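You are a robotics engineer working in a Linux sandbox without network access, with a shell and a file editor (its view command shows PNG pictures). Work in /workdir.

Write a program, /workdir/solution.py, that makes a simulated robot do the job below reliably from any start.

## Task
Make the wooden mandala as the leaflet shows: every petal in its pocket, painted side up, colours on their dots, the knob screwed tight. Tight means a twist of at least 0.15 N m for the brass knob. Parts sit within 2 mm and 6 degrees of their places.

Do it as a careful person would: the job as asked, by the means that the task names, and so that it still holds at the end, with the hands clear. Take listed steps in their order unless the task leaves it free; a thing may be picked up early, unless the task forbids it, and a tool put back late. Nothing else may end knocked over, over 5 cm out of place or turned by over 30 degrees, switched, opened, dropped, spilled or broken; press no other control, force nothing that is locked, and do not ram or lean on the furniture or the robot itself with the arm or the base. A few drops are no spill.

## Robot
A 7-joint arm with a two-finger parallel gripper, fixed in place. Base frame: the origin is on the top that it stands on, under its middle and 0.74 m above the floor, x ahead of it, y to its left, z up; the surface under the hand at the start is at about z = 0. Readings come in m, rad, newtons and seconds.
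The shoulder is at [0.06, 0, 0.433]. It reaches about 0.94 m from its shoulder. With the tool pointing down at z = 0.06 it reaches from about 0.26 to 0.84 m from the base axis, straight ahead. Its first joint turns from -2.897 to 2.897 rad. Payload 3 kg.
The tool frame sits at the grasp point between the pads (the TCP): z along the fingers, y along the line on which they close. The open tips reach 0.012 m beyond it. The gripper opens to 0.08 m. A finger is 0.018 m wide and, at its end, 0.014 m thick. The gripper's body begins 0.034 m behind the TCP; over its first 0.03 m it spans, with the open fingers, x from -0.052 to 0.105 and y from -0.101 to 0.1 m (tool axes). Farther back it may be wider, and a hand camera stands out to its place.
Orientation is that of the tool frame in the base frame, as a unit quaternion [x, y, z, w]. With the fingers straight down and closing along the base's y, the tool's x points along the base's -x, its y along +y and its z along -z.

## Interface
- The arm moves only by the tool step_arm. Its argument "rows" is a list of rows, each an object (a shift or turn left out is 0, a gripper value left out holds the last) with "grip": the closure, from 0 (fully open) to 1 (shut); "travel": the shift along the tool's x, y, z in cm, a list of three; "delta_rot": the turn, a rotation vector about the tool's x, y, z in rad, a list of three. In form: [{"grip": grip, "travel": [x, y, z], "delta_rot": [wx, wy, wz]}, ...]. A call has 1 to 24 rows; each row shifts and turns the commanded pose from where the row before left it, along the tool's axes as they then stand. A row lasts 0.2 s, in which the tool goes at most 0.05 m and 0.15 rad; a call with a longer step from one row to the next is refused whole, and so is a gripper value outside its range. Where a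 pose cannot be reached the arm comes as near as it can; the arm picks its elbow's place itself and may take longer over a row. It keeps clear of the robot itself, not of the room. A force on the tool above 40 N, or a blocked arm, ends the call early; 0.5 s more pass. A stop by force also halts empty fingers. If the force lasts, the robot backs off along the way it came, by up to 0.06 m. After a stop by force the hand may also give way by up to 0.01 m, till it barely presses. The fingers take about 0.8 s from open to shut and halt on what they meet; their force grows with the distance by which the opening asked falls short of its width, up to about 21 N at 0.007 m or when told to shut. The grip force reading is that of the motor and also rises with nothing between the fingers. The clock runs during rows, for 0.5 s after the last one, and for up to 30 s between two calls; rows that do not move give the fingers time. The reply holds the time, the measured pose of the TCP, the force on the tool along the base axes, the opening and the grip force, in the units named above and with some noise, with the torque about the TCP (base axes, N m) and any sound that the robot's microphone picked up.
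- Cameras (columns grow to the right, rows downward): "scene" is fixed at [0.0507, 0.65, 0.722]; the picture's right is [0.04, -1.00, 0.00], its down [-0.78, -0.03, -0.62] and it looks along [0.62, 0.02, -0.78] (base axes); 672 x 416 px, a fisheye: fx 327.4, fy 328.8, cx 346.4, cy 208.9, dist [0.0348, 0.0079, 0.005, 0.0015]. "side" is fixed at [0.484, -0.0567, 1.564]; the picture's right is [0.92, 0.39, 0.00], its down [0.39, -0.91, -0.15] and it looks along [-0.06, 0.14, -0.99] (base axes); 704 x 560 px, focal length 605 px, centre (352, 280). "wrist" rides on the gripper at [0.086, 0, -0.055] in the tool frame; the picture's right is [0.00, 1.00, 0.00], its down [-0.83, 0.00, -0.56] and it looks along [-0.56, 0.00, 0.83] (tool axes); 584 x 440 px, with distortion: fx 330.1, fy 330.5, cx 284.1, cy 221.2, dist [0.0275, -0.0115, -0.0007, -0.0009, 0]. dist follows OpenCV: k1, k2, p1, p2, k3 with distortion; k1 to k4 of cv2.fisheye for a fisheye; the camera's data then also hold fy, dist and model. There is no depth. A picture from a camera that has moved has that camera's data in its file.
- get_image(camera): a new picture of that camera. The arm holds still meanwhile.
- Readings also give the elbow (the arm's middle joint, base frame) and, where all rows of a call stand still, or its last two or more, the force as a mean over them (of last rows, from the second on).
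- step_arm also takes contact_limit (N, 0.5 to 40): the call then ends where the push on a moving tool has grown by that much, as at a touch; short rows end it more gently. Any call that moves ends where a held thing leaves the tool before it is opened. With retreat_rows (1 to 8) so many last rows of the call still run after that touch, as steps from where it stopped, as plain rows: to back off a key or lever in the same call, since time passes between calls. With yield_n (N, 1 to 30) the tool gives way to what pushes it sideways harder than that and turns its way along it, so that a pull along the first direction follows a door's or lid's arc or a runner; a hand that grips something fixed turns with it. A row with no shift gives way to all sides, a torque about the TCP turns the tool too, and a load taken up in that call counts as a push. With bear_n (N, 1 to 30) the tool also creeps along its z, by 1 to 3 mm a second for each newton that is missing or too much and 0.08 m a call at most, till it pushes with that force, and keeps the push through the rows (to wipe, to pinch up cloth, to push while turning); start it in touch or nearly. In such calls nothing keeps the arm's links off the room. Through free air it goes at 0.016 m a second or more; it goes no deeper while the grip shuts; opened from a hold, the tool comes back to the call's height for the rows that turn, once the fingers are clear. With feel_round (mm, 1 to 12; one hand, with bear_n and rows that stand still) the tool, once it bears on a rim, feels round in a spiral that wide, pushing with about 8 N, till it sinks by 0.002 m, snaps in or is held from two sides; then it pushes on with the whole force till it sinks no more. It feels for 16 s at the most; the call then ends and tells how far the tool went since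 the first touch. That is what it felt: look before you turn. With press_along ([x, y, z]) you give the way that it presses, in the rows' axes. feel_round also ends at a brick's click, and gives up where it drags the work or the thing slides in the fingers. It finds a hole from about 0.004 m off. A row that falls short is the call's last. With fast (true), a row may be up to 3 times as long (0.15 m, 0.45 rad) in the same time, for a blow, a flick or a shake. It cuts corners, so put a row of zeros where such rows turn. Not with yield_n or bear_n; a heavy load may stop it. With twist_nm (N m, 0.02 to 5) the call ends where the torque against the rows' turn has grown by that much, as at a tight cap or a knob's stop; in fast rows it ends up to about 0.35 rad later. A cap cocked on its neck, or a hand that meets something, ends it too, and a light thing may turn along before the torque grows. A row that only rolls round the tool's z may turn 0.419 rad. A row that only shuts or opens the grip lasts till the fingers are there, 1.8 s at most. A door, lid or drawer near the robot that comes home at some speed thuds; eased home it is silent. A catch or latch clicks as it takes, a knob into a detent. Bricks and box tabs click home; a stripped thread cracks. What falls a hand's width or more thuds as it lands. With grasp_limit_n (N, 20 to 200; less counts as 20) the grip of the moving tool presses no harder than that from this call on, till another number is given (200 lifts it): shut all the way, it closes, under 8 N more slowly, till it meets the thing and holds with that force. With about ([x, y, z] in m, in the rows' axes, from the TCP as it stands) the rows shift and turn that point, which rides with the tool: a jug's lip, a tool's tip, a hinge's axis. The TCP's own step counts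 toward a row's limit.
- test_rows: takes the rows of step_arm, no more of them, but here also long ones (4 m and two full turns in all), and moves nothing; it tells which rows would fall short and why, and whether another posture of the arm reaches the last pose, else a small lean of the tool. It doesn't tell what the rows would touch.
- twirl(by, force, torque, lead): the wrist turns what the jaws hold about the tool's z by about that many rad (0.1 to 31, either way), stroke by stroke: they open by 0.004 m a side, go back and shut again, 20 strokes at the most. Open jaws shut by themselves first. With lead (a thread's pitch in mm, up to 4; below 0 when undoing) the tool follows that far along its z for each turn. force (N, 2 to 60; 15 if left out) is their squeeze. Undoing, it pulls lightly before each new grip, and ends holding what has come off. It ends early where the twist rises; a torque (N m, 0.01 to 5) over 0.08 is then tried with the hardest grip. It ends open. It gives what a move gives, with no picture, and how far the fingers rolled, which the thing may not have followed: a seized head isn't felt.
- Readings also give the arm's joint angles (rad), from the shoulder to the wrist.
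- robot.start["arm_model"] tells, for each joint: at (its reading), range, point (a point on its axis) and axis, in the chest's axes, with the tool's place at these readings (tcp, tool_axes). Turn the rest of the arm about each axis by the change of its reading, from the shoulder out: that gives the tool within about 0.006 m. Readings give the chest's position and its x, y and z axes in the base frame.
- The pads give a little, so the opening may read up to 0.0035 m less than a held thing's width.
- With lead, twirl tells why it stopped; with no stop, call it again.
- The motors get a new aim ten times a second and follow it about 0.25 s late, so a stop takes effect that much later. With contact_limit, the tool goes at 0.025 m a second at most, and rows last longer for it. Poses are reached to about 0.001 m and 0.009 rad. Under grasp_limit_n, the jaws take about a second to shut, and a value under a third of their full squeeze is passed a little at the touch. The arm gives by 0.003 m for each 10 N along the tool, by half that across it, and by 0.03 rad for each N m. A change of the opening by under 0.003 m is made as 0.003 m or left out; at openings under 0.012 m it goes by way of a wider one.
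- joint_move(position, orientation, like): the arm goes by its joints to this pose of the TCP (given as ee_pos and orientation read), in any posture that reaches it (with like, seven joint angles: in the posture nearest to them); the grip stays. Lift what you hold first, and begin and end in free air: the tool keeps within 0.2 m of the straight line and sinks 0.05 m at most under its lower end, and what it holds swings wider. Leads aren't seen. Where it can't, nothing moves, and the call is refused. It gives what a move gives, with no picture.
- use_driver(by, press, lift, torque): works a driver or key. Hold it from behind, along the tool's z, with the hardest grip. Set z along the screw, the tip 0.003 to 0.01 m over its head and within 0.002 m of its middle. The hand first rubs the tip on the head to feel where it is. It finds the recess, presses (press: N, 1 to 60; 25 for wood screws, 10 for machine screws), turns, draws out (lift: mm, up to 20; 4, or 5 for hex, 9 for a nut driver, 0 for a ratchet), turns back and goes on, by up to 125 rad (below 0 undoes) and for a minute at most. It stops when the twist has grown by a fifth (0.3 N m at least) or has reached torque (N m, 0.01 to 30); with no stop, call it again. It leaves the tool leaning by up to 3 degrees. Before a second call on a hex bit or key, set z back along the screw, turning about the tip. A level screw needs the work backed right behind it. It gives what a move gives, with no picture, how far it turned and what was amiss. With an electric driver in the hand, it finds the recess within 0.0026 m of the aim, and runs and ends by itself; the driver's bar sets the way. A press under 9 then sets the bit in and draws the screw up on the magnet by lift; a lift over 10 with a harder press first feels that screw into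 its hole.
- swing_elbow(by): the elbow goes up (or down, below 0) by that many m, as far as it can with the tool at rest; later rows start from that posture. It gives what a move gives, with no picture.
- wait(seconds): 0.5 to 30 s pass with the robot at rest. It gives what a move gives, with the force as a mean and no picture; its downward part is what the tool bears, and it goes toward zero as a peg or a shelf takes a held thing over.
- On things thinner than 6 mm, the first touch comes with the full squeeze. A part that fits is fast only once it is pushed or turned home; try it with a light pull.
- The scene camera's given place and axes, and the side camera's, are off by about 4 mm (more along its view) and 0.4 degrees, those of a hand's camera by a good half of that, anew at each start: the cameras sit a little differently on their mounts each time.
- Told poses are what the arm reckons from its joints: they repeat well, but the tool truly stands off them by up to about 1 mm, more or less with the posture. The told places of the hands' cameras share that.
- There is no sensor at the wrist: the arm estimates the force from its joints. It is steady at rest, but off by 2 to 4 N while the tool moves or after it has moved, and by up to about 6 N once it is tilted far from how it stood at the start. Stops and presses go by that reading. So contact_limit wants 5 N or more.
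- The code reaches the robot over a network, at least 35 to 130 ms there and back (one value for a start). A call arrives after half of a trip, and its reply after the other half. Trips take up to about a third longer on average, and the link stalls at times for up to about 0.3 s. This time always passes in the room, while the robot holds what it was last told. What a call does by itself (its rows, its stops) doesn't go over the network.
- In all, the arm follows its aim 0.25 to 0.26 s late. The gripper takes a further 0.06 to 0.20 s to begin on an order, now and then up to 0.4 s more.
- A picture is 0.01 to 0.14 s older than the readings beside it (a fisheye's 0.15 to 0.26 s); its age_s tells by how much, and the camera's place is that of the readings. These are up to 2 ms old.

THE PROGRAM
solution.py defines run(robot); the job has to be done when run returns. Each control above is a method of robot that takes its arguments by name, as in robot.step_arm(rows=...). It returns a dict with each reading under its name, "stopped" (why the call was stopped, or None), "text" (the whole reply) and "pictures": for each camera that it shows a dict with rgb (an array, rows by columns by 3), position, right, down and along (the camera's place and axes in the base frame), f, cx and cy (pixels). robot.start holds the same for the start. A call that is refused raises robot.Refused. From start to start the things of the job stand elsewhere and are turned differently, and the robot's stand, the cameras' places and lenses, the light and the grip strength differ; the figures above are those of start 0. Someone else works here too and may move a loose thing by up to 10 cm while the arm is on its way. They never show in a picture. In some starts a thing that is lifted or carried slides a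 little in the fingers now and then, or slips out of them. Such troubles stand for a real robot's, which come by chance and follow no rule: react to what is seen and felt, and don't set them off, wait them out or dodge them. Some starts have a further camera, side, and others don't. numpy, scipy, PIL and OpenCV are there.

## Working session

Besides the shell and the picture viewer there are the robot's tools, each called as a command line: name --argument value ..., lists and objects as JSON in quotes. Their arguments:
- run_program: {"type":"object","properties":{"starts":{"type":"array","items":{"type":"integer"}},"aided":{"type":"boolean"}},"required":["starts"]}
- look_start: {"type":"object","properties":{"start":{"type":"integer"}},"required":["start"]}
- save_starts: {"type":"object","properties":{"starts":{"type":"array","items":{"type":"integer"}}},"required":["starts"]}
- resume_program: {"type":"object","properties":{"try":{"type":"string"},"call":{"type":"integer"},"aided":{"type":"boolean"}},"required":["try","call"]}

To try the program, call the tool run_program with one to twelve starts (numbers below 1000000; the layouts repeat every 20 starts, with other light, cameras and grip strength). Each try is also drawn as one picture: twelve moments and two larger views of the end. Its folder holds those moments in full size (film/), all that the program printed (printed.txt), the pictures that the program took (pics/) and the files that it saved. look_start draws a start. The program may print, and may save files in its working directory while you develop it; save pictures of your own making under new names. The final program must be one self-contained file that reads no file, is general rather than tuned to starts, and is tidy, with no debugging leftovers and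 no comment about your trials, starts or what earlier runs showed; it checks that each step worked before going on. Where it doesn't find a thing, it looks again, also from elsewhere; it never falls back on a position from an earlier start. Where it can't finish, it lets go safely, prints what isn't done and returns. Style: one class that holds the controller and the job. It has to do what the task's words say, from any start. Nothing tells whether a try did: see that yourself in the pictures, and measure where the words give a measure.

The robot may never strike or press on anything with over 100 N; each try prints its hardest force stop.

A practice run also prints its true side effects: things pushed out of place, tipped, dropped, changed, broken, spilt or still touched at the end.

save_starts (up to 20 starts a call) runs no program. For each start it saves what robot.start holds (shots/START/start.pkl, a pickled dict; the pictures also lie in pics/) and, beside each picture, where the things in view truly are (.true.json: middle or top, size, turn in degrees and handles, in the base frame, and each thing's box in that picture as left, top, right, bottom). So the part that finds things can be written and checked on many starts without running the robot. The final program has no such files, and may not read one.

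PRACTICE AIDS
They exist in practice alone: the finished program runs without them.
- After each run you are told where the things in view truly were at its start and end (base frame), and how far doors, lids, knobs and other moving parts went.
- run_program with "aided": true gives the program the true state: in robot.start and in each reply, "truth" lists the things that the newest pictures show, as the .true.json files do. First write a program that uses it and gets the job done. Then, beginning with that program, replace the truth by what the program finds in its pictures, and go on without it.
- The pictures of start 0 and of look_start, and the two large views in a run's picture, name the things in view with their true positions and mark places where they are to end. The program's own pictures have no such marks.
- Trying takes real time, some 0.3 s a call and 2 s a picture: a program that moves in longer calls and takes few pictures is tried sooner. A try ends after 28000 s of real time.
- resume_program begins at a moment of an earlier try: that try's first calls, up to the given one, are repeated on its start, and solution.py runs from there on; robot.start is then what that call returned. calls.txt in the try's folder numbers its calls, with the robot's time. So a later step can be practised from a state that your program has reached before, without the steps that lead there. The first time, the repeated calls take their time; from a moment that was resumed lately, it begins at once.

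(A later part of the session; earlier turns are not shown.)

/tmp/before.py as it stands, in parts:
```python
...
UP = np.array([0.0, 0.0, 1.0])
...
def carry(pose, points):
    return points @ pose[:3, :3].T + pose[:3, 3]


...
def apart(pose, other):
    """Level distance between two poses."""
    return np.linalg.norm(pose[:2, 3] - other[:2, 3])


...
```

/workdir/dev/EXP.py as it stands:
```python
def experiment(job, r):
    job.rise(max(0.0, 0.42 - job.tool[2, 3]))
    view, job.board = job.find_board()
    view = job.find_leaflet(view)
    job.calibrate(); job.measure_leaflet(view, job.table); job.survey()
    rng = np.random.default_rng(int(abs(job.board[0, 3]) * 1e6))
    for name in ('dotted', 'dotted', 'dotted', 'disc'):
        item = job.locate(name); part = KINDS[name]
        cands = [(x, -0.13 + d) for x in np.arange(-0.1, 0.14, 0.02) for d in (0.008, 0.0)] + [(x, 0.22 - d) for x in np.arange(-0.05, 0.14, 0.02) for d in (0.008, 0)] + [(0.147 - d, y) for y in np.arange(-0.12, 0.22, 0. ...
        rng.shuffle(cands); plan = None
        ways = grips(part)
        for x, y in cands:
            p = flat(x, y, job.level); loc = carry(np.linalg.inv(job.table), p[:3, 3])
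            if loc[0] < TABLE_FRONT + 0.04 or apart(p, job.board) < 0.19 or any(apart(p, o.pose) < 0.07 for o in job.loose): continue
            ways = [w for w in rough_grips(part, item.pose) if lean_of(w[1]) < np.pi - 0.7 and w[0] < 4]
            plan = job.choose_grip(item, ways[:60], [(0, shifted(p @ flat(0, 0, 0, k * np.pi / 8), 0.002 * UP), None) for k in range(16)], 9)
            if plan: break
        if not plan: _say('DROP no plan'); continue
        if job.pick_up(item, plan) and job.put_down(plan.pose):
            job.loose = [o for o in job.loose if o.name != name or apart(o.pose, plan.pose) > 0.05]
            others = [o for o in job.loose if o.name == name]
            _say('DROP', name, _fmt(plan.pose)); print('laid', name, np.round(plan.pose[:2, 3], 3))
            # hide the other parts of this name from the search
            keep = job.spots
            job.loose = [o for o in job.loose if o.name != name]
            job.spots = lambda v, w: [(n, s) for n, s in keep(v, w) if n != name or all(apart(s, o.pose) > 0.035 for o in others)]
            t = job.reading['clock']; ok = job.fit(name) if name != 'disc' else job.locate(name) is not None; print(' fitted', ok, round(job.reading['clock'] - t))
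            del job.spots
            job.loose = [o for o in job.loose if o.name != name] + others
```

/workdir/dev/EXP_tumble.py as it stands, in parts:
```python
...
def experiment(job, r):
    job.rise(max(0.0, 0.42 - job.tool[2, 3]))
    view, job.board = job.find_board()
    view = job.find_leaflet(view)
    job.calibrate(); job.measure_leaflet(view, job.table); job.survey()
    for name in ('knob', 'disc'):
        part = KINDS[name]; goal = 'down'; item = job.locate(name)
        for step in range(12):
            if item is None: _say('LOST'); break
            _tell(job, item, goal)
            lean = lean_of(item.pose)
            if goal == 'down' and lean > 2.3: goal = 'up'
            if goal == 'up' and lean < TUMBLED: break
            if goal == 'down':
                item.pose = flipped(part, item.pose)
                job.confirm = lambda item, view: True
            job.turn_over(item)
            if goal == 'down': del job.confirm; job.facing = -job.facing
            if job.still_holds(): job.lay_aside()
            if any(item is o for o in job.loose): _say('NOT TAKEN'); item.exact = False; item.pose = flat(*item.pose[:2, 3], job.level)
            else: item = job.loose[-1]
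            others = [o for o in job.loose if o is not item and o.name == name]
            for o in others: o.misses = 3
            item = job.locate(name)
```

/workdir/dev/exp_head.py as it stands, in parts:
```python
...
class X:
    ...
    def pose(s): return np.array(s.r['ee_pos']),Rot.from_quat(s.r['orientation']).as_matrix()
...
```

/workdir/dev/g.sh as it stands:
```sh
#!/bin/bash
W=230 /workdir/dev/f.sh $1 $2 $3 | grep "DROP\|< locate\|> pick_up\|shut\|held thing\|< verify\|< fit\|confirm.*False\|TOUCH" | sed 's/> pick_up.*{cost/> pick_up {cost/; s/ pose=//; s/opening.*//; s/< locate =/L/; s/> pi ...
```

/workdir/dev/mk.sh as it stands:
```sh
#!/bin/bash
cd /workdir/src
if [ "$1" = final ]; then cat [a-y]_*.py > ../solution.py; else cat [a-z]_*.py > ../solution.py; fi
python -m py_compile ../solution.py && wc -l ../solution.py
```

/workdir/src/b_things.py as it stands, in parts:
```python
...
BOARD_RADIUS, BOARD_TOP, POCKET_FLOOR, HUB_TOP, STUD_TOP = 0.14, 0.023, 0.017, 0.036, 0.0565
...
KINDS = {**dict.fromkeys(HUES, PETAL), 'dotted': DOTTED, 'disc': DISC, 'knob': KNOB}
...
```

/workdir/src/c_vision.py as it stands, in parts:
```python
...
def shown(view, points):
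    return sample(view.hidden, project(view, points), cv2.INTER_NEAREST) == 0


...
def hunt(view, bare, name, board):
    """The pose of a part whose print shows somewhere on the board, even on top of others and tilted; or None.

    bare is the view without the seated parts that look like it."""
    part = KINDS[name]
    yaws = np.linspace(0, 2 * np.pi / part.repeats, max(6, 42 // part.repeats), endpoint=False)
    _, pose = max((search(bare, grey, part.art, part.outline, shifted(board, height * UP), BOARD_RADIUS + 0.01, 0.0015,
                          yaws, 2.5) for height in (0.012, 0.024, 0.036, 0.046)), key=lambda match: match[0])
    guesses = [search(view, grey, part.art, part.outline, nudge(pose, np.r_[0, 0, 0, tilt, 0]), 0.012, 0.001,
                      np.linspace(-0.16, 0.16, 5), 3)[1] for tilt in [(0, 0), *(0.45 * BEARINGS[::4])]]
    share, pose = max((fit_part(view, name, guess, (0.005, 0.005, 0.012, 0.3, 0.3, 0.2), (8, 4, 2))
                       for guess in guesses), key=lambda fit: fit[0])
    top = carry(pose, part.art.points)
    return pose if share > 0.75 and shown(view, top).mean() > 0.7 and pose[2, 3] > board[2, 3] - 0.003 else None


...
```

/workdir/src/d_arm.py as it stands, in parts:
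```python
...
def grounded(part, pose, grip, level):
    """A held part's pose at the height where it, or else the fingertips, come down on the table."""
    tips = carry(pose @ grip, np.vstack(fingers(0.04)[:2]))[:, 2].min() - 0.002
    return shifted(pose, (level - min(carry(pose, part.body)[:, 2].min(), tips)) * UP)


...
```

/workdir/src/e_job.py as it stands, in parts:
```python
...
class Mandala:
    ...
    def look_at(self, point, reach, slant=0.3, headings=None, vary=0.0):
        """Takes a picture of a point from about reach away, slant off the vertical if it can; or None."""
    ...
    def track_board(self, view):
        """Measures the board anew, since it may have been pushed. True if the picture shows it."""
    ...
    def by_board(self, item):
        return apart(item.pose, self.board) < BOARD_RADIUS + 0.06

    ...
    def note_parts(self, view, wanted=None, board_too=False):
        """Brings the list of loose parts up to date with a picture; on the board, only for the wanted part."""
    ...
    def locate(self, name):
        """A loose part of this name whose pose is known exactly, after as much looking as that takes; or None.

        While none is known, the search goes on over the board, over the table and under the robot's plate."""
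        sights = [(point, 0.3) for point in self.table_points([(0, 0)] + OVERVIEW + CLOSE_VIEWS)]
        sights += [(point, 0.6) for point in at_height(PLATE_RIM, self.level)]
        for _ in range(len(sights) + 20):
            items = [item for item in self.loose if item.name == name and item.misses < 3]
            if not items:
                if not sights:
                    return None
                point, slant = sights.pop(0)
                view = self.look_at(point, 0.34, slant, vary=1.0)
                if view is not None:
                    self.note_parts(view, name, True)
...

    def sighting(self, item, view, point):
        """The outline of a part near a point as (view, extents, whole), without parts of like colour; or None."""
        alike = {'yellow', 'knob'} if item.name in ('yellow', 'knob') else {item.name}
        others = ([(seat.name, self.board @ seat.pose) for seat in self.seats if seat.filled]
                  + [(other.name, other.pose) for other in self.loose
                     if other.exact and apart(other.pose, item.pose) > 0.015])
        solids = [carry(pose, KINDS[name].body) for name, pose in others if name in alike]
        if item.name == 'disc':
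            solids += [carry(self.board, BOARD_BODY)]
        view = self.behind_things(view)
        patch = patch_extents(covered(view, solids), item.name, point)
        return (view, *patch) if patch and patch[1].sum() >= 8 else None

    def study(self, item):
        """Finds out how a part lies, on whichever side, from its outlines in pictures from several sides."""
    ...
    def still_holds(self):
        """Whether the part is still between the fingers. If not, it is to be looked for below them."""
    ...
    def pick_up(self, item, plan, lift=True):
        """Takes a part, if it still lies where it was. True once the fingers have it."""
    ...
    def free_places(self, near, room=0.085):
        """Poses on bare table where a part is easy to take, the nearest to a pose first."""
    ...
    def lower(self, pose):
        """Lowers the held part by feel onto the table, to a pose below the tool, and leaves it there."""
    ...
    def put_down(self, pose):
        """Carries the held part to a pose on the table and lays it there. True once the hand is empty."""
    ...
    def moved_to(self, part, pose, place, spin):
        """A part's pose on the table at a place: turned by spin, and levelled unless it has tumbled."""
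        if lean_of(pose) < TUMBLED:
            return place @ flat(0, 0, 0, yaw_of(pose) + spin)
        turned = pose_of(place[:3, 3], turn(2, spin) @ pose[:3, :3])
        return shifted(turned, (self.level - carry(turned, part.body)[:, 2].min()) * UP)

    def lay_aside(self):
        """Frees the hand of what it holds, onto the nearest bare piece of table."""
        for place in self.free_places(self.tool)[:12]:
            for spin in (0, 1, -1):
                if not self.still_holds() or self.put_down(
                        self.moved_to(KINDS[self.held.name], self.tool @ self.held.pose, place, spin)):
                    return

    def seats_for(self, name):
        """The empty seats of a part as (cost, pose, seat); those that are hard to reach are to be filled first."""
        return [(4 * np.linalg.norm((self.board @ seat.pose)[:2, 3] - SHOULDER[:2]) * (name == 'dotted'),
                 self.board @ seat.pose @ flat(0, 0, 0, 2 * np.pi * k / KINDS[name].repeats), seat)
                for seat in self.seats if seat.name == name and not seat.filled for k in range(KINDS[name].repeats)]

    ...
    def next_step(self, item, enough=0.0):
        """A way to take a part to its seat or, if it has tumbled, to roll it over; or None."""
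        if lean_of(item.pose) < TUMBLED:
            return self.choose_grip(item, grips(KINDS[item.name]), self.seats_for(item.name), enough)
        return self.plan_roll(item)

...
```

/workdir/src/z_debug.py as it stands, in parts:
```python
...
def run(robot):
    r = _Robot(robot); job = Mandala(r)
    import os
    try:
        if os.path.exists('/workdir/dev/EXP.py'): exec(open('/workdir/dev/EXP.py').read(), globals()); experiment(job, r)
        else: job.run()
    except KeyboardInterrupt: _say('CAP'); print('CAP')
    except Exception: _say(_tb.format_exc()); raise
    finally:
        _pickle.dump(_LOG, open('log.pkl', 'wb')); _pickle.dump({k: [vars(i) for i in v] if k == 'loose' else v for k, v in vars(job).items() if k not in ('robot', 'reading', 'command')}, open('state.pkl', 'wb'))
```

```bash
cd /workdir; python - <<'E'
p='/workdir/src/e_job.py'; s=open(p).read()
old=s[s.index("        for _ in range(len(sights) + 20):"):s.index("    def sighting(self")]
print(old)
new='''        blanks = []     # spots where a close look showed nothing
        for _ in range(len(sights) + 36):
            for item in self.loose:
                if item.name == name and not item.exact:
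                    item.misses = max(item.misses, 2 * sum(apart(item.pose, blank) < 0.02 for blank in blanks))
            items = [item for item in self.loose if item.name == name and item.misses < 3]
            if items:
                item = min(items, key=lambda item: (apart(item.pose, self.board) > BOARD_RADIUS, item.misses,
                                                    not item.exact, apart(item.pose, self.tool)))
                if item.exact:
                    return item
                if not self.inspect(item):
                    blanks.append(item.pose)
            elif sights:
                point, slant = sights.pop(0)
                view = self.look_at(point, 0.34, slant, vary=1.0)
                if view is not None:
                    self.note_parts(view, name, True)
            else:
                break
        return None

    def inspect(self, item):
        """Looks closely at a spotted part, to measure it. False if nothing is there."""
        view = self.look_at(item.pose[:3, 3] + 0.01 * UP, 0.19 + 0.03 * item.misses, vary=item.misses)
        if view is not None:
            if self.by_board(item):
                self.track_board(view)
            self.note_parts(view, item.name, self.by_board(item))
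        there = any(item is other for other in self.loose)
        if there and not item.exact:
            self.study(item)
        item.misses += not item.exact
        return there

'''
s=s.replace(old,new)
open(p,'w').write(s)
p='/workdir/src/c_vision.py'; s=open(p).read()
old='''    top = carry(pose, part.art.points)
    return pose if share > 0.75 and shown(view, top).mean() > 0.7 and pose[2, 3] > board[2, 3] - 0.003 else None
'''
new='''    on_board = apart(pose, board) < BOARD_RADIUS + 0.025 and pose[2, 3] > board[2, 3] - 0.003
    return pose if on_board and share > 0.75 and shown(view, carry(pose, part.art.points)).mean() > 0.7 else None
'''
assert old in s
open(p,'w').write(s.replace(old,new))
E
dev/mk.sh; awk 'length>120' src/[a-e]*.py; sed -i "s/('dotted', 'dotted', 'dotted', 'disc')/('dotted', 'dotted', 'dotted')/" dev/EXP.py
```

```text
        for _ in range(len(sights) + 20):
            items = [item for item in self.loose if item.name == name and item.misses < 3]
            if not items:
                if not sights:
                    return None
                point, slant = sights.pop(0)
                view = self.look_at(point, 0.34, slant, vary=1.0)
                if view is not None:
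                    self.note_parts(view, name, True)
                continue
            item = min(items, key=lambda item: (apart(item.pose, self.board) > BOARD_RADIUS, item.misses,
                                                not item.exact, apart(item.pose, self.tool)))
            if item.exact:
                return item
            view = self.look_at(item.pose[:3, 3] + 0.01 * UP, 0.19 + 0.03 * item.misses, vary=item.misses)
            item.misses += 1
            if view is not None:
                if self.by_board(item):
                    self.track_board(view)
                self.note_parts(view, name, self.by_board(item))
            if not item.exact and any(item is other for other in self.loose):
                self.study(item)
            if item.exact:
                item.misses -= 1
        return None


1975 ../solution.py
```

run_program --starts '[606]' --aided true

```text
start 606: the program ran to its end; ended at 98 s after 65 calls; force stops 0; side effects: none; picture: runs/046_start606/film.png
truly, at the start (base frame, m): red petal middle [0.406, 0.04, 0.008], turned -36.0 degrees; orange petal middle [0.214, -0.61, 0.008], turned -11.0 degrees; yellow petal middle [0.399, -0.167, 0.008], turned -8.0 degrees; green petal middle [0.12, -0.435, 0.008], turned -42.0 degrees; blue petal middle [0.578, -0.195, 0.008], turned -83.0 degrees; purple petal middle [-0.018, -0.317, 0.008], turned -67.0 degrees; pink petal middle [0.496, 0.082, 0.008], turned -101.0 degrees; dotted petal middle [0.358, 0.133, 0.01], turned 88.0 degrees; dotted petal middle [0.044, -0.382, 0.01], turned 153.0 degrees; dotted petal middle [0.534, -0.111, 0.01], turned -21.0 degrees; dotted petal middle [-0.117, -0.241, 0.01], turned -32.0 degrees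; dotted petal middle [0.214, 0.023, 0.01], turned 14.0 degrees; dotted petal middle [0.029, -0.687, 0.01], turned -113.0 degrees; dotted petal middle [0.377, -0.064, 0.01], turned 73.0 degrees; scalloped disc middle [0.018, -0.584, 0.006], turned 43.0 degrees; brass knob middle [0.041, -0.51, 0.009], turned 117.0 degrees
truly, at the end (base frame, m): red petal middle [0.406, 0.04, 0.008], turned -36.0 degrees; orange petal middle [0.214, -0.61, 0.008], turned -11.0 degrees; yellow petal middle [0.399, -0.167, 0.008], turned -8.0 degrees; green petal middle [0.12, -0.435, 0.008], turned -42.0 degrees; blue petal middle [0.578, -0.195, 0.008], turned -83.0 degrees; purple petal middle [-0.018, -0.317, 0.008], turned -67.0 degrees; pink petal middle [0.496, 0.082, 0.008], turned -101.0 degrees; dotted petal middle [0.358, 0.133, 0.01], turned 88.0 degrees; dotted petal middle [-0.264, -0.265, 0.011], turned -90.0 degrees; dotted petal middle [0.534, -0.111, 0.01], turned -21.0 degrees; dotted petal middle [-0.11, -0.229, 0.01], turned -45.0 degrees; dotted petal middle [0.214, 0.023, 0.01], turned 14.0 degrees; dotted petal middle [0.029, -0.687, 0.01], turned -113.0 degrees; dotted petal middle [0.377, -0.064, 0.01], turned 73.0 degrees; scalloped disc middle [0.018, -0.584, 0.006], turned 43.0 degrees; brass knob middle [0.041, -0.51, 0.009], turned 117.0 degrees
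```

```bash
cd /workdir; sed -n '52,$p' runs/046_start606/trace.txt | grep -v "  fit \|  pic\|track_board" | sed 's/  */ /g; s/cpu.*//; s/\(red\|green\|blue\|pink\|purple\|orange\|yellow\|disc\|knob\)\*\?([-0-9,]*) \?//g; s/exact=True misses=. //; s/opening.*//' | cut -c1-210; echo; sed -n '111,144p' runs/045_start609/trace.txt | grep -v "  fit \|  pic\|track_board" | sed 's/  */ /g; s/cpu.*//; s/\(red\|green\|blue\|pink\|purple\|orange\|yellow\|disc\|knob\)\*\?([-0-9,]*) \?//g; s/exact=True misses=. //; s/opening.*//' | cut -c1-210
```

```text
< survey = None 
> locate dotted @48.2
 - travel [-0.778 0.515 -0.49 2.729 0.542 -0.115 -2.271] = True 
 - look_at [ 0.052 -0.393 0.01 ] 0.19 = view 
 - note_parts view dotted False = None dotted(217,29) dotted(373,-59) dotted(352,127) dotted(530,-106) dotted(37,-677) dotted*(42,-383) dotted(-111,-238) 
< locate = {name=dotted pose=<42.3 -382.7 0.0 y153.0 l0.0> exact=True misses=0} 
> pick_up {name=dotted pose=<42.3 -382.7 0.0 y153.0 l0.0> exact=True misses=0} {cost=4.298 grip=<-0.2 1.2 17.2 y-167.0 l131.3> width=0.02433 
 - travel [-1.956 0.607 0.074 2.442 1.399 0.82 0.133] = True 
 - confirm {name=dotted pose=<42.9 -382.4 0.0 y153.3 l0.0> exact=True misses=0} view = True 
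 shut 0.024 33.6
< pick_up = True <-12.9 -1.2 10.7 y-160.8 l131.3> 
> put_down <147.0 120.0 2.0 y-22.5 l0.0> @68.3
< put_down = False 
> locate dotted @68.3
 - travel [-2.058 0.28 -0.114 2.79 0.861 0.367 0.12 ] = True 
 - look_at [-0.111 -0.238 0.01 ] 0.19 = view 
 - note_parts view dotted False = None dotted(217,29) dotted(373,-59) dotted(352,127) dotted(530,-106) dotted(37,-677) dotted*(-117,-241) 
< locate = {name=dotted pose=<-117.4 -240.5 0.0 y-32.3 l0.0> exact=True misses=0} 
> pick_up {name=dotted pose=<-117.4 -240.5 0.0 y-32.3 l0.0> exact=True misses=0} {cost=3.789 grip=<-0.0 0.0 17.2 y90.3 l131.3> width=0.05322 
 - travel [-2.183 0.636 -0.002 2.347 -0.048 1.008 -0.011] = True 
 - note_parts view dotted False = None dotted(217,29) dotted(373,-59) dotted(352,127) dotted(530,-106) dotted(37,-677) dotted(-117,-241) 
 - confirm {name=dotted pose=<-117.4 -240.5 0.0 y-32.3 l0.0> exact=False misses=0} view = False 
< pick_up = False <-12.9 -1.2 10.7 y-160.8 l131.3> 
> locate dotted @84.0
 - travel [-2.206 0.288 0.002 2.765 -0.087 0.386 -0.025] = True 
 - look_at [-0.117 -0.241 0.01 ] 0.19 = view 
 - note_parts view dotted False = None dotted(217,29) dotted(373,-59) dotted(352,127) dotted(530,-106) dotted(37,-677) dotted*(-111,-229) 
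< locate = {name=dotted pose=<-110.8 -229.2 0.0 y-44.7 l0.0> exact=True misses=0} 
> pick_up {name=dotted pose=<-110.8 -229.2 0.0 y-44.7 l0.0> exact=True misses=0} {cost=2.905 grip=<-3.0 -0.3 17.5 y177.7 l138.7> width=0.02298 
 - travel [-0.912 0.791 -0.727 2.741 0.011 0.306 -0.804] = True 
 - note_parts view dotted False = None dotted(217,29) dotted(373,-59) dotted(352,127) dotted(530,-106) dotted(37,-677) dotted(-111,-229) dotted(-263,-249) 
 - confirm {name=dotted pose=<-110.8 -229.2 0.0 y-44.7 l0.0> exact=False misses=0} view = False 
< pick_up = False <-12.9 -1.2 10.7 y-160.8 l131.3> 

> pick_up {name=dotted pose=<394.0 482.2 -0.6 y76.3 l0.0> exact=True misses=0} {cost=4.071 grip=<-3.1 -0.5 17.2 y167.7 l131.3> width=0.02426 
 - travel [ 0.978 1.285 0.034 0.951 -0.121 1.753 -0.083] = True 
 - confirm {name=dotted pose=<393.7 482.5 -0.6 y76.4 l0.0> exact=True misses=0} view = True 
 shut 0.024 23.0
< pick_up = True <-15.1 1.2 8.5 y161.8 l131.4> 
> put_down <80.0 -130.0 1.4 y-67.5 l0.0> @129.4
< put_down = False 
> locate dotted @129.4
 - travel [1.016 1.064 0.07 1.197 0.097 1.14 0.483] = True 
 - look_at [0.368 0.617 0.009] 0.19 = view 
 - note_parts view dotted False = None dotted(116,532) dotted*(351,623) dotted(452,-215) dotted(354,-30) dotted(272,-18) 
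< locate = {name=dotted pose=<351.1 622.8 -0.6 y148.5 l0.0> exact=True misses=0} 
> pick_up {name=dotted pose=<351.1 622.8 -0.6 y148.5 l0.0> exact=True misses=0} {cost=4.234 grip=<-6.1 0.2 17.2 y-17.5 l131.3> width=0.02515 
 - travel [0.966 1.015 0.028 1.552 1.293 0.829 0.781] = True 
 - note_parts view dotted False = None dotted(116,532) dotted(351,623) dotted(452,-215) dotted(354,-30) dotted(272,-18) 
 - confirm {name=dotted pose=<351.1 622.8 -0.6 y148.5 l0.0> exact=False misses=0} view = False 
< pick_up = False <-15.1 1.2 8.5 y161.8 l131.4> 
> locate disc @147.4
 - travel [-0.383 0.423 -0.295 2.547 1.758 0.3 0.773] = True 
 - look_at [ 0.343 -0.286 0.009] 0.19 = view 
 - note_parts view disc False = None dotted(116,532) dotted(351,623) dotted(452,-215) dotted(354,-30) dotted(272,-18) 
```

```bash
cd /workdir; python - <<'E'
p='/workdir/src/e_job.py'; s=open(p).read()
old=s[s.index("    def lay_aside(self):"):s.index("    def seats_for(self")]
new='''    def lay_aside(self):
        """Frees the hand of what it holds: onto the nearest bare piece of table, else by feel onto what is below."""
        for place in self.free_places(self.tool)[:12]:
            for spin in (0, 1, -1):
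                if not self.still_holds() or self.put_down(
                        self.moved_to(KINDS[self.held.name], self.tool @ self.held.pose, place, spin)):
                    return
        self.lower(grounded(KINDS[self.held.name], self.tool @ self.held.pose, np.linalg.inv(self.held.pose),
                            self.level))

'''
s=s.replace(old,new); open(p,'w').write(s)
p='/workdir/dev/EXP.py'; s=open(p).read()
s=s.replace("        item = job.locate(name); part","        if job.still_holds(): job.lay_aside()\n        item = job.locate(name); part")
s=s.replace("        rng.shuffle(cands); plan = None","        rng.shuffle(cands); plan = None\n        if not any(s.filled for s in job.seats): cands = [(-0.1, -0.133), (-0.09, -0.135)] + cands")
s+='''    item = job.locate('pink'); plan = job.next_step(item)
    if plan and job.pick_up(item, plan):
        job.free_places = lambda *a: []; job.lay_aside(); print('last resort', job.held, job.gap)
'''
s=s.replace("def experiment(job, r):\n","def experiment(job, r):\n    r.n = 1000\n")
open(p,'w').write(s)
E
dev/mk.sh; awk 'length>120' src/[a-e]*.py
```

```text
1977 ../solution.py
```

run_program --starts '[606,617]' --aided true

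```text
start 606: the program crashed; ended at 659 s after 401 calls; force stops 0; side effects: none; picture: runs/047_start606/film.png
truly, at the start (base frame, m): red petal middle [0.406, 0.04, 0.008], turned -36.0 degrees; orange petal middle [0.214, -0.61, 0.008], turned -11.0 degrees; yellow petal middle [0.399, -0.167, 0.008], turned -8.0 degrees; green petal middle [0.12, -0.435, 0.008], turned -42.0 degrees; blue petal middle [0.578, -0.195, 0.008], turned -83.0 degrees; purple petal middle [-0.018, -0.317, 0.008], turned -67.0 degrees; pink petal middle [0.496, 0.082, 0.008], turned -101.0 degrees; dotted petal middle [0.358, 0.133, 0.01], turned 88.0 degrees; dotted petal middle [0.044, -0.382, 0.01], turned 153.0 degrees; dotted petal middle [0.534, -0.111, 0.01], turned -21.0 degrees; dotted petal middle [-0.117, -0.241, 0.01], turned -32.0 degrees; dotted petal middle [0.214, 0.023, 0.01], turned 14.0 degrees; dotted petal middle [0.029, -0.687, 0.01], turned -113.0 degrees; dotted petal middle [0.377, -0.064, 0.01], turned 73.0 degrees; scalloped disc middle [0.018, -0.584, 0.006], turned 43.0 degrees; brass knob middle [0.041, -0.51, 0.009], turned 117.0 degrees
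truly, at the end (base frame, m): red petal middle [0.406, 0.04, 0.008], turned -36.0 degrees; orange petal middle [0.214, -0.61, 0.008], turned -11.0 degrees; yellow petal middle [0.399, -0.167, 0.008], turned -8.0 degrees; green petal middle [0.12, -0.435, 0.008], turned -42.0 degrees; blue petal middle [0.578, -0.195, 0.008], turned -83.0 degrees; purple petal middle [-0.018, -0.317, 0.008], turned -67.0 degrees; pink petal middle [0.496, 0.082, 0.008], turned -101.0 degrees; dotted petal middle [0.358, 0.133, 0.01], turned 88.0 degrees; dotted petal middle [-0.166, -0.231, 0.01], turned -108.0 degrees; dotted petal middle [0.534, -0.111, 0.01], turned -21.0 degrees; dotted petal middle [-0.166, -0.233, 0.029], turned -117.0 degrees; dotted petal middle [0.214, 0.023, 0.01], turned 14.0 degrees; dotted petal middle [0.029, -0.687, 0.01], turned -113.0 degrees; dotted petal middle [0.377, -0.064, 0.01], turned 73.0 degrees; scalloped disc middle [0.018, -0.584, 0.006], turned 43.0 degrees; brass knob middle [0.041, -0.51, 0.009], turned 117.0 degrees
laid dotted [-0.1   -0.133]
 fitted False 252
laid dotted [-0.1   -0.133]
 fitted False 261
last resort None 0.0467
Traceback (most recent call last):
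  File "solution.py", line 1977, in run
    _pickle.dump(_LOG, open('log.pkl', 'wb')); _pickle.dump({k: [vars(i) for i in v] if k == 'loose' else v for k, v in vars(job).items() if k not in ('robot', 'reading', 'command')}, open('state.pkl', 'wb'))
                                               ~~~~~~~~~~~~^^^^^^^^^^^^^^^^^^^^^^^^^^^^^^^^^^^^^^^^^^^^^^^^^^^^^^^^^^^^^^^^^^^^^^^^^^^^^^^^^^^^^^^^^^^^^^^^^^^^^^^^^^^^^^^^^^^^^^^^^^^^^^^^^^^^^^^^^^^^^^^^^^^^^
AttributeError: Can't get local object 'experiment.<locals>.<lambda>'

start 617: the program crashed; ended at 421 s after 259 calls; force stops 0; side effects: none; picture: runs/047_start617/film.png
truly, at the start (base frame, m): red petal middle [0.682, 0.198, 0.008], turned 93.0 degrees; orange petal middle [0.223, -0.312, 0.008], turned -44.0 degrees; yellow petal middle [0.254, 0.209, 0.008], turned 74.0 degrees; green petal middle [0.146, -0.488, 0.008], turned -70.0 degrees; blue petal middle [0.403, 0.121, 0.008], turned 23.0 degrees; purple petal middle [0.008, -0.169, 0.008], turned -79.0 degrees; pink petal middle [0.477, 0.058, 0.008], turned 125.0 degrees; dotted petal middle [0.541, 0.139, 0.01], turned -102.0 degrees; dotted petal middle [0.122, -0.165, 0.01], turned 39.0 degrees; dotted petal middle [0.412, 0.322, 0.01], turned 86.0 degrees; dotted petal middle [-0.047, -0.392, 0.01], turned 44.0 degrees; dotted petal middle [0.568, -0.023, 0.01], turned -37.0 degrees; dotted petal middle [0.259, -0.428, 0.01], turned -117.0 degrees; dotted petal middle [0.682, -0.043, 0.01], turned 36.0 degrees; scalloped disc middle [0.176, -0.399, 0.006], turned -27.0 degrees; brass knob middle [0.254, -0.554, 0.009], turned -146.0 degrees
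truly, at the end (base frame, m): red petal middle [0.682, 0.198, 0.008], turned 93.0 degrees; orange petal middle [0.223, -0.312, 0.008], turned -44.0 degrees; yellow petal middle [0.254, 0.209, 0.008], turned 74.0 degrees; green petal middle [0.146, -0.488, 0.008], turned -70.0 degrees; blue petal middle [0.403, 0.121, 0.008], turned 23.0 degrees; purple petal middle [0.008, -0.169, 0.008], turned -79.0 degrees; pink petal middle [0.477, 0.058, 0.008], turned 125.0 degrees; dotted petal middle [0.541, 0.139, 0.01], turned -102.0 degrees; dotted petal middle [0.299, -0.059, 0.027], turned 135.0 degrees; dotted petal middle [0.285, -0.098, 0.027], turned -174.0 degrees; dotted petal middle [-0.047, -0.392, 0.01], turned 44.0 degrees; dotted petal middle [0.307, -0.135, 0.027], turned -122.0 degrees; dotted petal middle [0.259, -0.428, 0.01], turned -117.0 degrees; dotted petal middle [0.682, -0.043, 0.01], turned 36.0 degrees; scalloped disc middle [0.176, -0.399, 0.006], turned -27.0 degrees; brass knob middle [0.254, -0.554, 0.009], turned -146.0 degrees
laid dotted [-0.1   -0.133]
 fitted True 87
laid dotted [ 0.06  -0.122]
 fitted True 116
laid dotted [0.13 0.22]
 fitted True 61
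last resort None 0.0468
Traceback (most recent call last):
  File "solution.py", line 1977, in run
    _pickle.dump(_LOG, open('log.pkl', 'wb')); _pickle.dump({k: [vars(i) for i in v] if k == 'loose' else v for k, v in vars(job).items() if k not in ('robot', 'reading', 'command')}, open('state.pkl', 'wb'))
                                               ~~~~~~~~~~~~^^^^^^^^^^^^^^^^^^^^^^^^^^^^^^^^^^^^^^^^^^^^^^^^^^^^^^^^^^^^^^^^^^^^^^^^^^^^^^^^^^^^^^^^^^^^^^^^^^^^^^^^^^^^^^^^^^^^^^^^^^^^^^^^^^^^^^^^^^^^^^^^^^^^^
AttributeError: Can't get local object 'experiment.<locals>.<lambda>'
```

```bash
cd /workdir; cat dev/mk.sh; ls dev; ls runs | tail -20; wc -l src/*.py solution.py
```

```text
#!/bin/bash
cd /workdir/src
if [ "$1" = final ]; then cat [a-y]_*.py > ../solution.py; else cat [a-z]_*.py > ../solution.py; fi
python -m py_compile ../solution.py && wc -l ../solution.py
EXP.py
EXP_board.py
EXP_drops.py
EXP_plate.py
EXP_probe.py
EXP_tumble.py
RUN
b1.py
b2.py
b3.py
b4.py
b5.py
ba18.pkl
cal18.pkl
cam.py
crop.py
ev.sh
exp_head.py
f.sh
foot.pkl
g.sh
g1.py
g2.py
g3.py
g4.py
h1.py
h2.py
h3.py
k1.py
k10.py
k2.py
k3.py
k4.py
k5.py
k6.py
k7.py
k8.py
k9.py
kin.py
knobs.pkl
layouts.pkl
leafs.pkl
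lib.py
m18.py
mk.sh
o1.txt
o1a.txt
o2.txt
o2a.txt
p1.py
p2.py
p3.py
p4.py
p5.py
p6.py
p7.py
pocket0.npy
pocket1.npy
prints.pkl
probe.pkl
q1.py
q2.py
q3.py
rj.py
s1.py
s2.py
s3.py
sheet.py
show.py
src_bak1
src_bak2
src_bak3
t1.py
t10.py
t11.py
t12.py
t13.py
t2.py
t3.py
t4.py
t5.py
t6.py
t7.py
t8.py
t9.py
tr.sh
u1.py
u10.py
u11.py
u2.py
u3.py
u4.py
u5.py
u6.py
u7.py
u8.py
u9.py
w1.py
w2.py
w3.py
w4.py
w5.py
w6.py
w7.py
w8.py
x1.py
x2.py
x3.py
x4.py
x5.py
x6.py
y1.py
y2.py
y3.py
y4.py
y5.py
y6.py
y7.py
043_start403
043_start404
043_start405
043_start409
043_start410
043_start414
043_start415
043_start417
043_start419
044_start603
044_start606
044_start615
044_start617
045_start606
045_start609
045_start615
045_start617
046_start606
047_start606
047_start617
    84 src/a_head.py
   126 src/b_things.py
   372 src/c_vision.py
   317 src/d_arm.py
   987 src/e_job.py
    91 src/z_debug.py
  1977 solution.py
  3954 total
```

```bash
cd /workdir; ls runs/047_start606; head -c 9000 runs/047_start606/trace.txt; cat runs/047_start606/printed.txt | head -40
```

```text
calls.txt
film
film.png
log.pkl
pics
printed.txt
solution.py
state.pkl
trace.txt
> find_board @2.3
  - travel [-0.028 -0.551  0.023  2.388  0.009  1.604 -0.011] = True  cpu 0.0
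    pic 0 call 1003
< find_board = [view <191.1 -234.6 0.0 y-19.2 l0.0>]  cpu 0.2
> find_leaflet view @4.0
    - travel [-0.67  -0.382 -0.177  2.446 -0.229  1.651 -0.242] = True  cpu 0.0
      pic 1 call 1005
  - look_at [ 0.191 -0.235  0.   ] 0.52 0 = view  cpu 0.1
    - travel [-1.281 -0.51  -0.134  2.577  0.311  1.543  0.628] = True  cpu 0.0
      pic 2 call 1007
  - look_at [ 0.191 -0.235  0.   ] 0.52 0 = view  cpu 0.1
< find_leaflet = view  cpu 3.1
> calibrate @10.3
    - travel [-0.994  0.033 -0.179  2.618  0.156  1.081  0.12 ] = True  cpu 0.0
      pic 3 call 1009
  - look_at [ 0.191 -0.235  0.02 ] 0.3 0 [-1.061 -1.411 -0.711] = view  cpu 0.1
    - travel [-1.351  0.279  0.652  2.679  2.512 -0.293 -1.039] = True  cpu 0.0
      pic 4 call 1011
  - look_at [ 0.192 -0.234  0.02 ] 0.24 0.6 [-2.561 -2.911 -2.211] = view  cpu 0.1
        posture off [-0.08  0.    0.1   0.02 -0.12 -0.01  0.14] [-1.24  0.27  0.44  2.74  2.5  -0.2  -1.91]
    - travel [-1.244  0.272  0.445  2.736  2.497 -0.196 -1.909] = True  cpu 0.0
      pic 5 call 1013
  - look_at [ 0.192 -0.234  0.02 ] 0.22 0.85 [-1.061 -1.411 -0.711] = view  cpu 0.0
    - travel [-1.968  0.331  0.963  2.741  2.21  -0.336 -3.358] = True  cpu 0.0
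      pic 6 call 1015
  - look_at [ 0.192 -0.234  0.02 ] 0.24 0.6 [0.439 0.089 0.789] = view  cpu 0.1
    - travel [-1.117  0.063  0.219  2.827  2.515  0.05   0.483] = True  cpu 0.0
      pic 7 call 1017
  - look_at [ 0.192 -0.234  0.02 ] 0.24 0.3 [2.039 1.689 2.389] = view  cpu 0.1
< calibrate = None [ 0.5739  0.1369 -1.3555 -1.8614 -3.0069  2.0529] <191.8 -234.8 0.0 y-19.3 l0.0> ['pink', 'purple', 'blue', 'green', 'yellow', 'orange', 'red'] cpu 1.3
> survey @28.4
    - travel [ 0.014 -0.272  0.065  2.639  0.351  1.305  0.41 ] = True  cpu 0.1
      pic 8 call 1020
  - look_at [ 0.321  0.102 -0.   ] 0.42 = view  cpu 0.2
  - note_parts view = None red(402,42) pink(496,87) dotted(217,29) dotted(373,-59) dotted(351,129) cpu 0.4
    - travel [-0.466  0.102  0.326  2.202  0.087  1.12   0.338] = True  cpu 0.0
      pic 9 call 1022
  - look_at [ 0.59  -0.081 -0.   ] 0.42 = view  cpu 0.1
  - note_parts view = None red(402,42) pink(496,87) dotted(217,29) dotted(373,-59) dotted(351,129) yellow(396,-166) blue(576,-191) dotted(530,-106) cpu 0.4
    - travel [-1.54   0.249  0.017  1.994  0.169  1.156  0.483] = True  cpu 0.0
      pic 10 call 1024
  - look_at [ 0.083 -0.592 -0.   ] 0.42 = view  cpu 0.1
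  - note_parts view = None red(402,42) pink(496,87) dotted(217,29) dotted(373,-59) dotted(351,129) yellow(396,-166) blue(576,-191) dotted(530,-106) disc(18,-584) green(116,-431) knob(42,-509) orange(207,-609) purple(-21,-313) dotted(37,-673) dotted(52,-392) cpu 0.4
    - travel [-2.038 -0.417  0.005  2.758  0.023  1.097  0.048] = True  cpu 0.0
      pic 11 call 1026
  - look_at [-0.102 -0.324 -0.   ] 0.42 = view  cpu 0.1
  - note_parts view = None red(402,42) pink(496,87) dotted(217,29) dotted(373,-59) dotted(351,129) yellow(396,-166) blue(576,-191) dotted(530,-106) disc(18,-584) green(116,-431) knob(42,-509) orange(207,-609) purple(-21,-313) dotted(37,-673) dotted(52,-392) dotted(-115,-237) cpu 0.4
    - travel [-1.148 -0.105 -0.269  2.707  0.017  0.786 -2.996] = True  cpu 0.0
      pic 12 call 1028
  - look_at [ 0.121 -0.128 -0.   ] 0.42 = view  cpu 0.1
  - note_parts view = None red(402,42) pink(496,87) dotted(217,29) dotted(373,-59) dotted(351,129) yellow(396,-166) blue(576,-191) dotted(530,-106) disc(18,-584) green(116,-431) knob(42,-509) orange(207,-609) purple(-21,-313) dotted(37,-673) dotted(52,-392) dotted(-115,-237) cpu 0.4
< survey = None  cpu 2.6
> locate dotted @48.7
    - travel [-0.778  0.514 -0.49   2.73   0.542 -0.116 -2.271] = True  cpu 0.0
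      pic 13 call 1030
  - look_at [ 0.052 -0.392  0.01 ] 0.19 = view  cpu 0.1
      fit green 1.00 <119.1 -434.6 -0.0 y-42.3 l0.2> [-0.1  0.4 -0.1  3.1  1.8 47.5]
      fit green 1.00 <119.0 -434.7 0.0 y-42.3 l0.0> [ 0.  -0.  -0.   0.   0.  -0.4]
      fit knob 0.97 <40.8 -509.7 0.0 y-0.0 l0.0> [ 0.6  1.  -0.  -0.  -0.  -0. ]
      fit knob 0.97 <40.8 -509.7 0.0 y-0.1 l0.0> [ 0.  -0.  -0.  -0.  -0.  -2.3]
      fit purple 1.00 <-18.8 -317.0 0.0 y-67.5 l0.1> [ -0.3  -0.2  -0.    1.8  -0.4 -55.8]
      fit purple 1.00 <-18.8 -317.1 0.0 y-67.5 l0.0> [-0.  -0.  -0.   0.  -0.  -0.2]
      fit dotted 0.99 <43.0 -382.5 0.2 y153.3 l0.0> [ -0.4   0.3   0.2   0.8  -0.1 -17.7]
      fit dotted 0.99 <43.0 -382.4 0.0 y153.3 l0.0> [-0.  -0.   0.   0.   0.  -0.1]
  - note_parts view dotted False = None red(402,42) pink(496,87) dotted(217,29) dotted(373,-59) dotted(351,129) yellow(396,-166) blue(576,-191) dotted(530,-106) disc(18,-584) green*(119,-435) knob*(41,-510) orange(207,-609) purple*(-19,-317) dotted(37,-673) dotted*(43,-382) dotted(-115,-237) cpu 0.9
< locate = {name=dotted pose=<43.0 -382.4 0.0 y153.3 l0.0> exact=True misses=0}  cpu 1.1
> pick_up {name=dotted pose=<43.0 -382.4 0.0 y153.3 l0.0> exact=True misses=0} {cost=3.722 grip=<-3.1 0.5 17.2 y-167.3 l131.3> width=0.02431 opening=0.03731 pose=<-100.0 -133.0 2.0 y-112.5 l0.0> rise=[0.    0.    0.052] fall=[-0.008 -0.044  0.042]} @51.3
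  - travel [-1.966  0.607  0.092  2.444  1.403  0.809  0.133] = True  cpu 0.2
    pic 14 call 1034
      fit dotted 0.99 <42.8 -382.6 0.1 y153.2 l0.1> [ 0.1  0.2  0.1  0.  -1.1 -0.6]
      fit dotted 0.99 <42.8 -382.6 0.0 y153.2 l0.0> [-0.  -0.   0.   0.  -0.   0.1]
  - confirm {name=dotted pose=<42.8 -382.6 0.0 y153.2 l0.0> exact=True misses=0} view = True  cpu 0.0
    shut 0.0235 40.6
< pick_up = True <-15.5 -1.2 8.8 y-161.2 l131.3> cpu 0.3
> put_down <-100.0 -133.0 2.0 y-112.5 l0.0> @67.7
  - travel [-2.138  0.587 -0.021  2.557 -0.406  0.843 -0.011] = True  cpu 0.0
< put_down = True  cpu 0.0
DROP dotted <-100.0 -133.0 2.0 y-112.5 l0.0>
> fit dotted @80.3
  > locate dotted @80.3
      - travel [-1.086 -0.035  0.281  2.63  -0.165  1.128 -0.17 ] = True  cpu 0.0
        pic 15 call 1050
    - look_at [ 0.216 -0.217 -0.   ] 0.34 0.3 = view  cpu 0.1
          fit dotted 0.23 <261.2 -238.5 39.2 y-18.6 l1.2> [ -0.3  -0.1   3.2 -19.   -9.7  12.9]
          fit dotted 0.18 <264.5 -231.2 38.7 y-13.8 l23.7> [  0.4  -0.7  -1.1 -35.6  12.3  21.1]
          fit dotted 0.25 <253.5 -231.0 42.3 y-22.0 l24.7> [ -0.5   0.3   1.3  -7.9 -16.5  -4.6]
          fit dotted 0.23 <255.7 -242.1 45.3 y-15.7 l20.9> [   0.6   -2.     6.   -81.  -165.   -14.8]
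          fit dotted 0.22 <258.3 -245.5 39.0 y-13.8 l24.8> [-1.6  1.  -0.7 39.1 92.8 69.3]
          fit dotted 0.23 <267.4 -244.3 39.1 y-16.1 l27.1> [  0.9   0.3  -1.2  19.9 -36.4   1.8]
          fit dotted 0.21 <270.4 -236.5 40.0 y-12.6 l25.9> [ 1.3  0.2 -0.8 38.5 17.2 71.6]
      - note_stray view dotted = None  cpu 0.7
    - note_parts view dotted True = None red(402,42) pink(496,87) yellow(396,-166) blue(576,-191) disc(18,-584) green*(119,-435) knob*(41,-510) orange(207,-609) purple*(-19,-317) cpu 1.2
      - travel [-0.198  0.314  0.14   2.3    0.331  1.373  0.265] = True  cpu 0.0
        pic 16 call 1052
    - look_at [ 0.321  0.102 -0.   ] 0.34 0.3 = view  cpu 0.1
          fit dotted 0.27 <152.0 -105.1 16.1 y-176.2 l17.3> [   1.3   -1.4    4.1  -23.  -300.4 -114.1]
          fit dotted 0.31 <157.7 -113.4 20.0 y-176.2 l31.4> [   0.6    2.7    3.7   70.7 -228.1  -17.2]
          fit dotted 0.33 <163.0 -110.8 18.9 y-174.3 l26.6> [ -0.2   3.7   1.3 176.9 -95.8 -10.9]
          fit dotted 0.31 <157.3 -100.5 15.6 y-171.9 l19.1> [   1.2    0.    -0.1    4.9 -144.9 -108.4]
          fit dotted 0.34 <147.0 -94.6 17.7 y-163.5 l36.6> [   3.6   -3.9   -0.5 -168.6 -140.5   30.8]
          fit dotted 0.30 <144.1 -101.9 17.8 y-164.0 l31.3> [   1.5   -2.3    1.1 -132.6  -30.4   45.9]
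          fit dotted 0.21 <149.7 -112.9 19.2 y-177.7 l36.8> [   1.3    1.9    3.6  127.7 -143.1   44.9]
      - note_stray view dotted = None  cpu 0.6
    - note_parts view dotted True = None red(402,42) pink(496,87) yellow(396,-166) blue(576,-191) disc(18,-584) green*(119,-435) knob*(41,-510) orange(207,-609) purple*(-19,-317) cpu 1.0
      - travel [-0.098  0.286 -0.06   2.164  0.147  0.976  0.265] = True  cpu 0.0
        pic 17 call 1054
    - look_at [ 0.59  -0.081 -0.   ] 0.34 0.3 = view  cpu 0.1
          fit dotted 0.17 <348.2 -163.4 13.7 y-87.6 l2.2> [ -2.   -1.1   1.6 -30.4 -22.1 -74.4]
          fit dotted 0.23 <348.7 -155.8 12.3 y-81.1 l22.7> [ -0.6  -0.1   0.9 -65.7 -48.   -6.3]
          fit dotted 0.22 <353.0 -171.2 10.5 y-95.1 l36.2> [  1.7   2.6   1.1 372.  -72.8  25.6]
          fit dotted 0.20 <348.9 -153.5 17.6 y-103.4 l17.1> [ -0.4   2.1   1.1 232.7 -45.8 -65.9]
          fit dotted 0.17 <342.8 -159.5 14.9 y-94.7 l20.9> [ -0.    0.   -0.7  84.   76.8 -17.9]
          fit dotted 0.16 <347.5 -165.8 16.6 y-84.8 l22.8> [ -0.2   0.2   2.5  25.1  46.3 -60.9]
          fit dotted 0.15 <354.2 -167.0 16.6 y-80.9 l21.0> [  0.2   0.3   1.9  22.5 102.7 -20.3]
      - note_stray view dotted = None  cpu 0.7
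    - note_laid dotted [-0.1   -0.133]
 fitted False 252
laid dotted [-0.1   -0.133]
 fitted False 261
last resort None 0.0467
Traceback (most recent call last):
  File "solution.py", line 1977, in run
    _pickle.dump(_LOG, open('log.pkl', 'wb')); _pickle.dump({k: [vars(i) for i in v] if k == 'loose' else v for k, v in vars(job).items() if k not in ('robot', 'reading', 'command')}, open('state.pkl', 'wb'))
                                               ~~~~~~~~~~~~^^^^^^^^^^^^^^^^^^^^^^^^^^^^^^^^^^^^^^^^^^^^^^^^^^^^^^^^^^^^^^^^^^^^^^^^^^^^^^^^^^^^^^^^^^^^^^^^^^^^^^^^^^^^^^^^^^^^^^^^^^^^^^^^^^^^^^^^^^^^^^^^^^^^^
AttributeError: Can't get local object 'experiment.<locals>.<lambda>'
```

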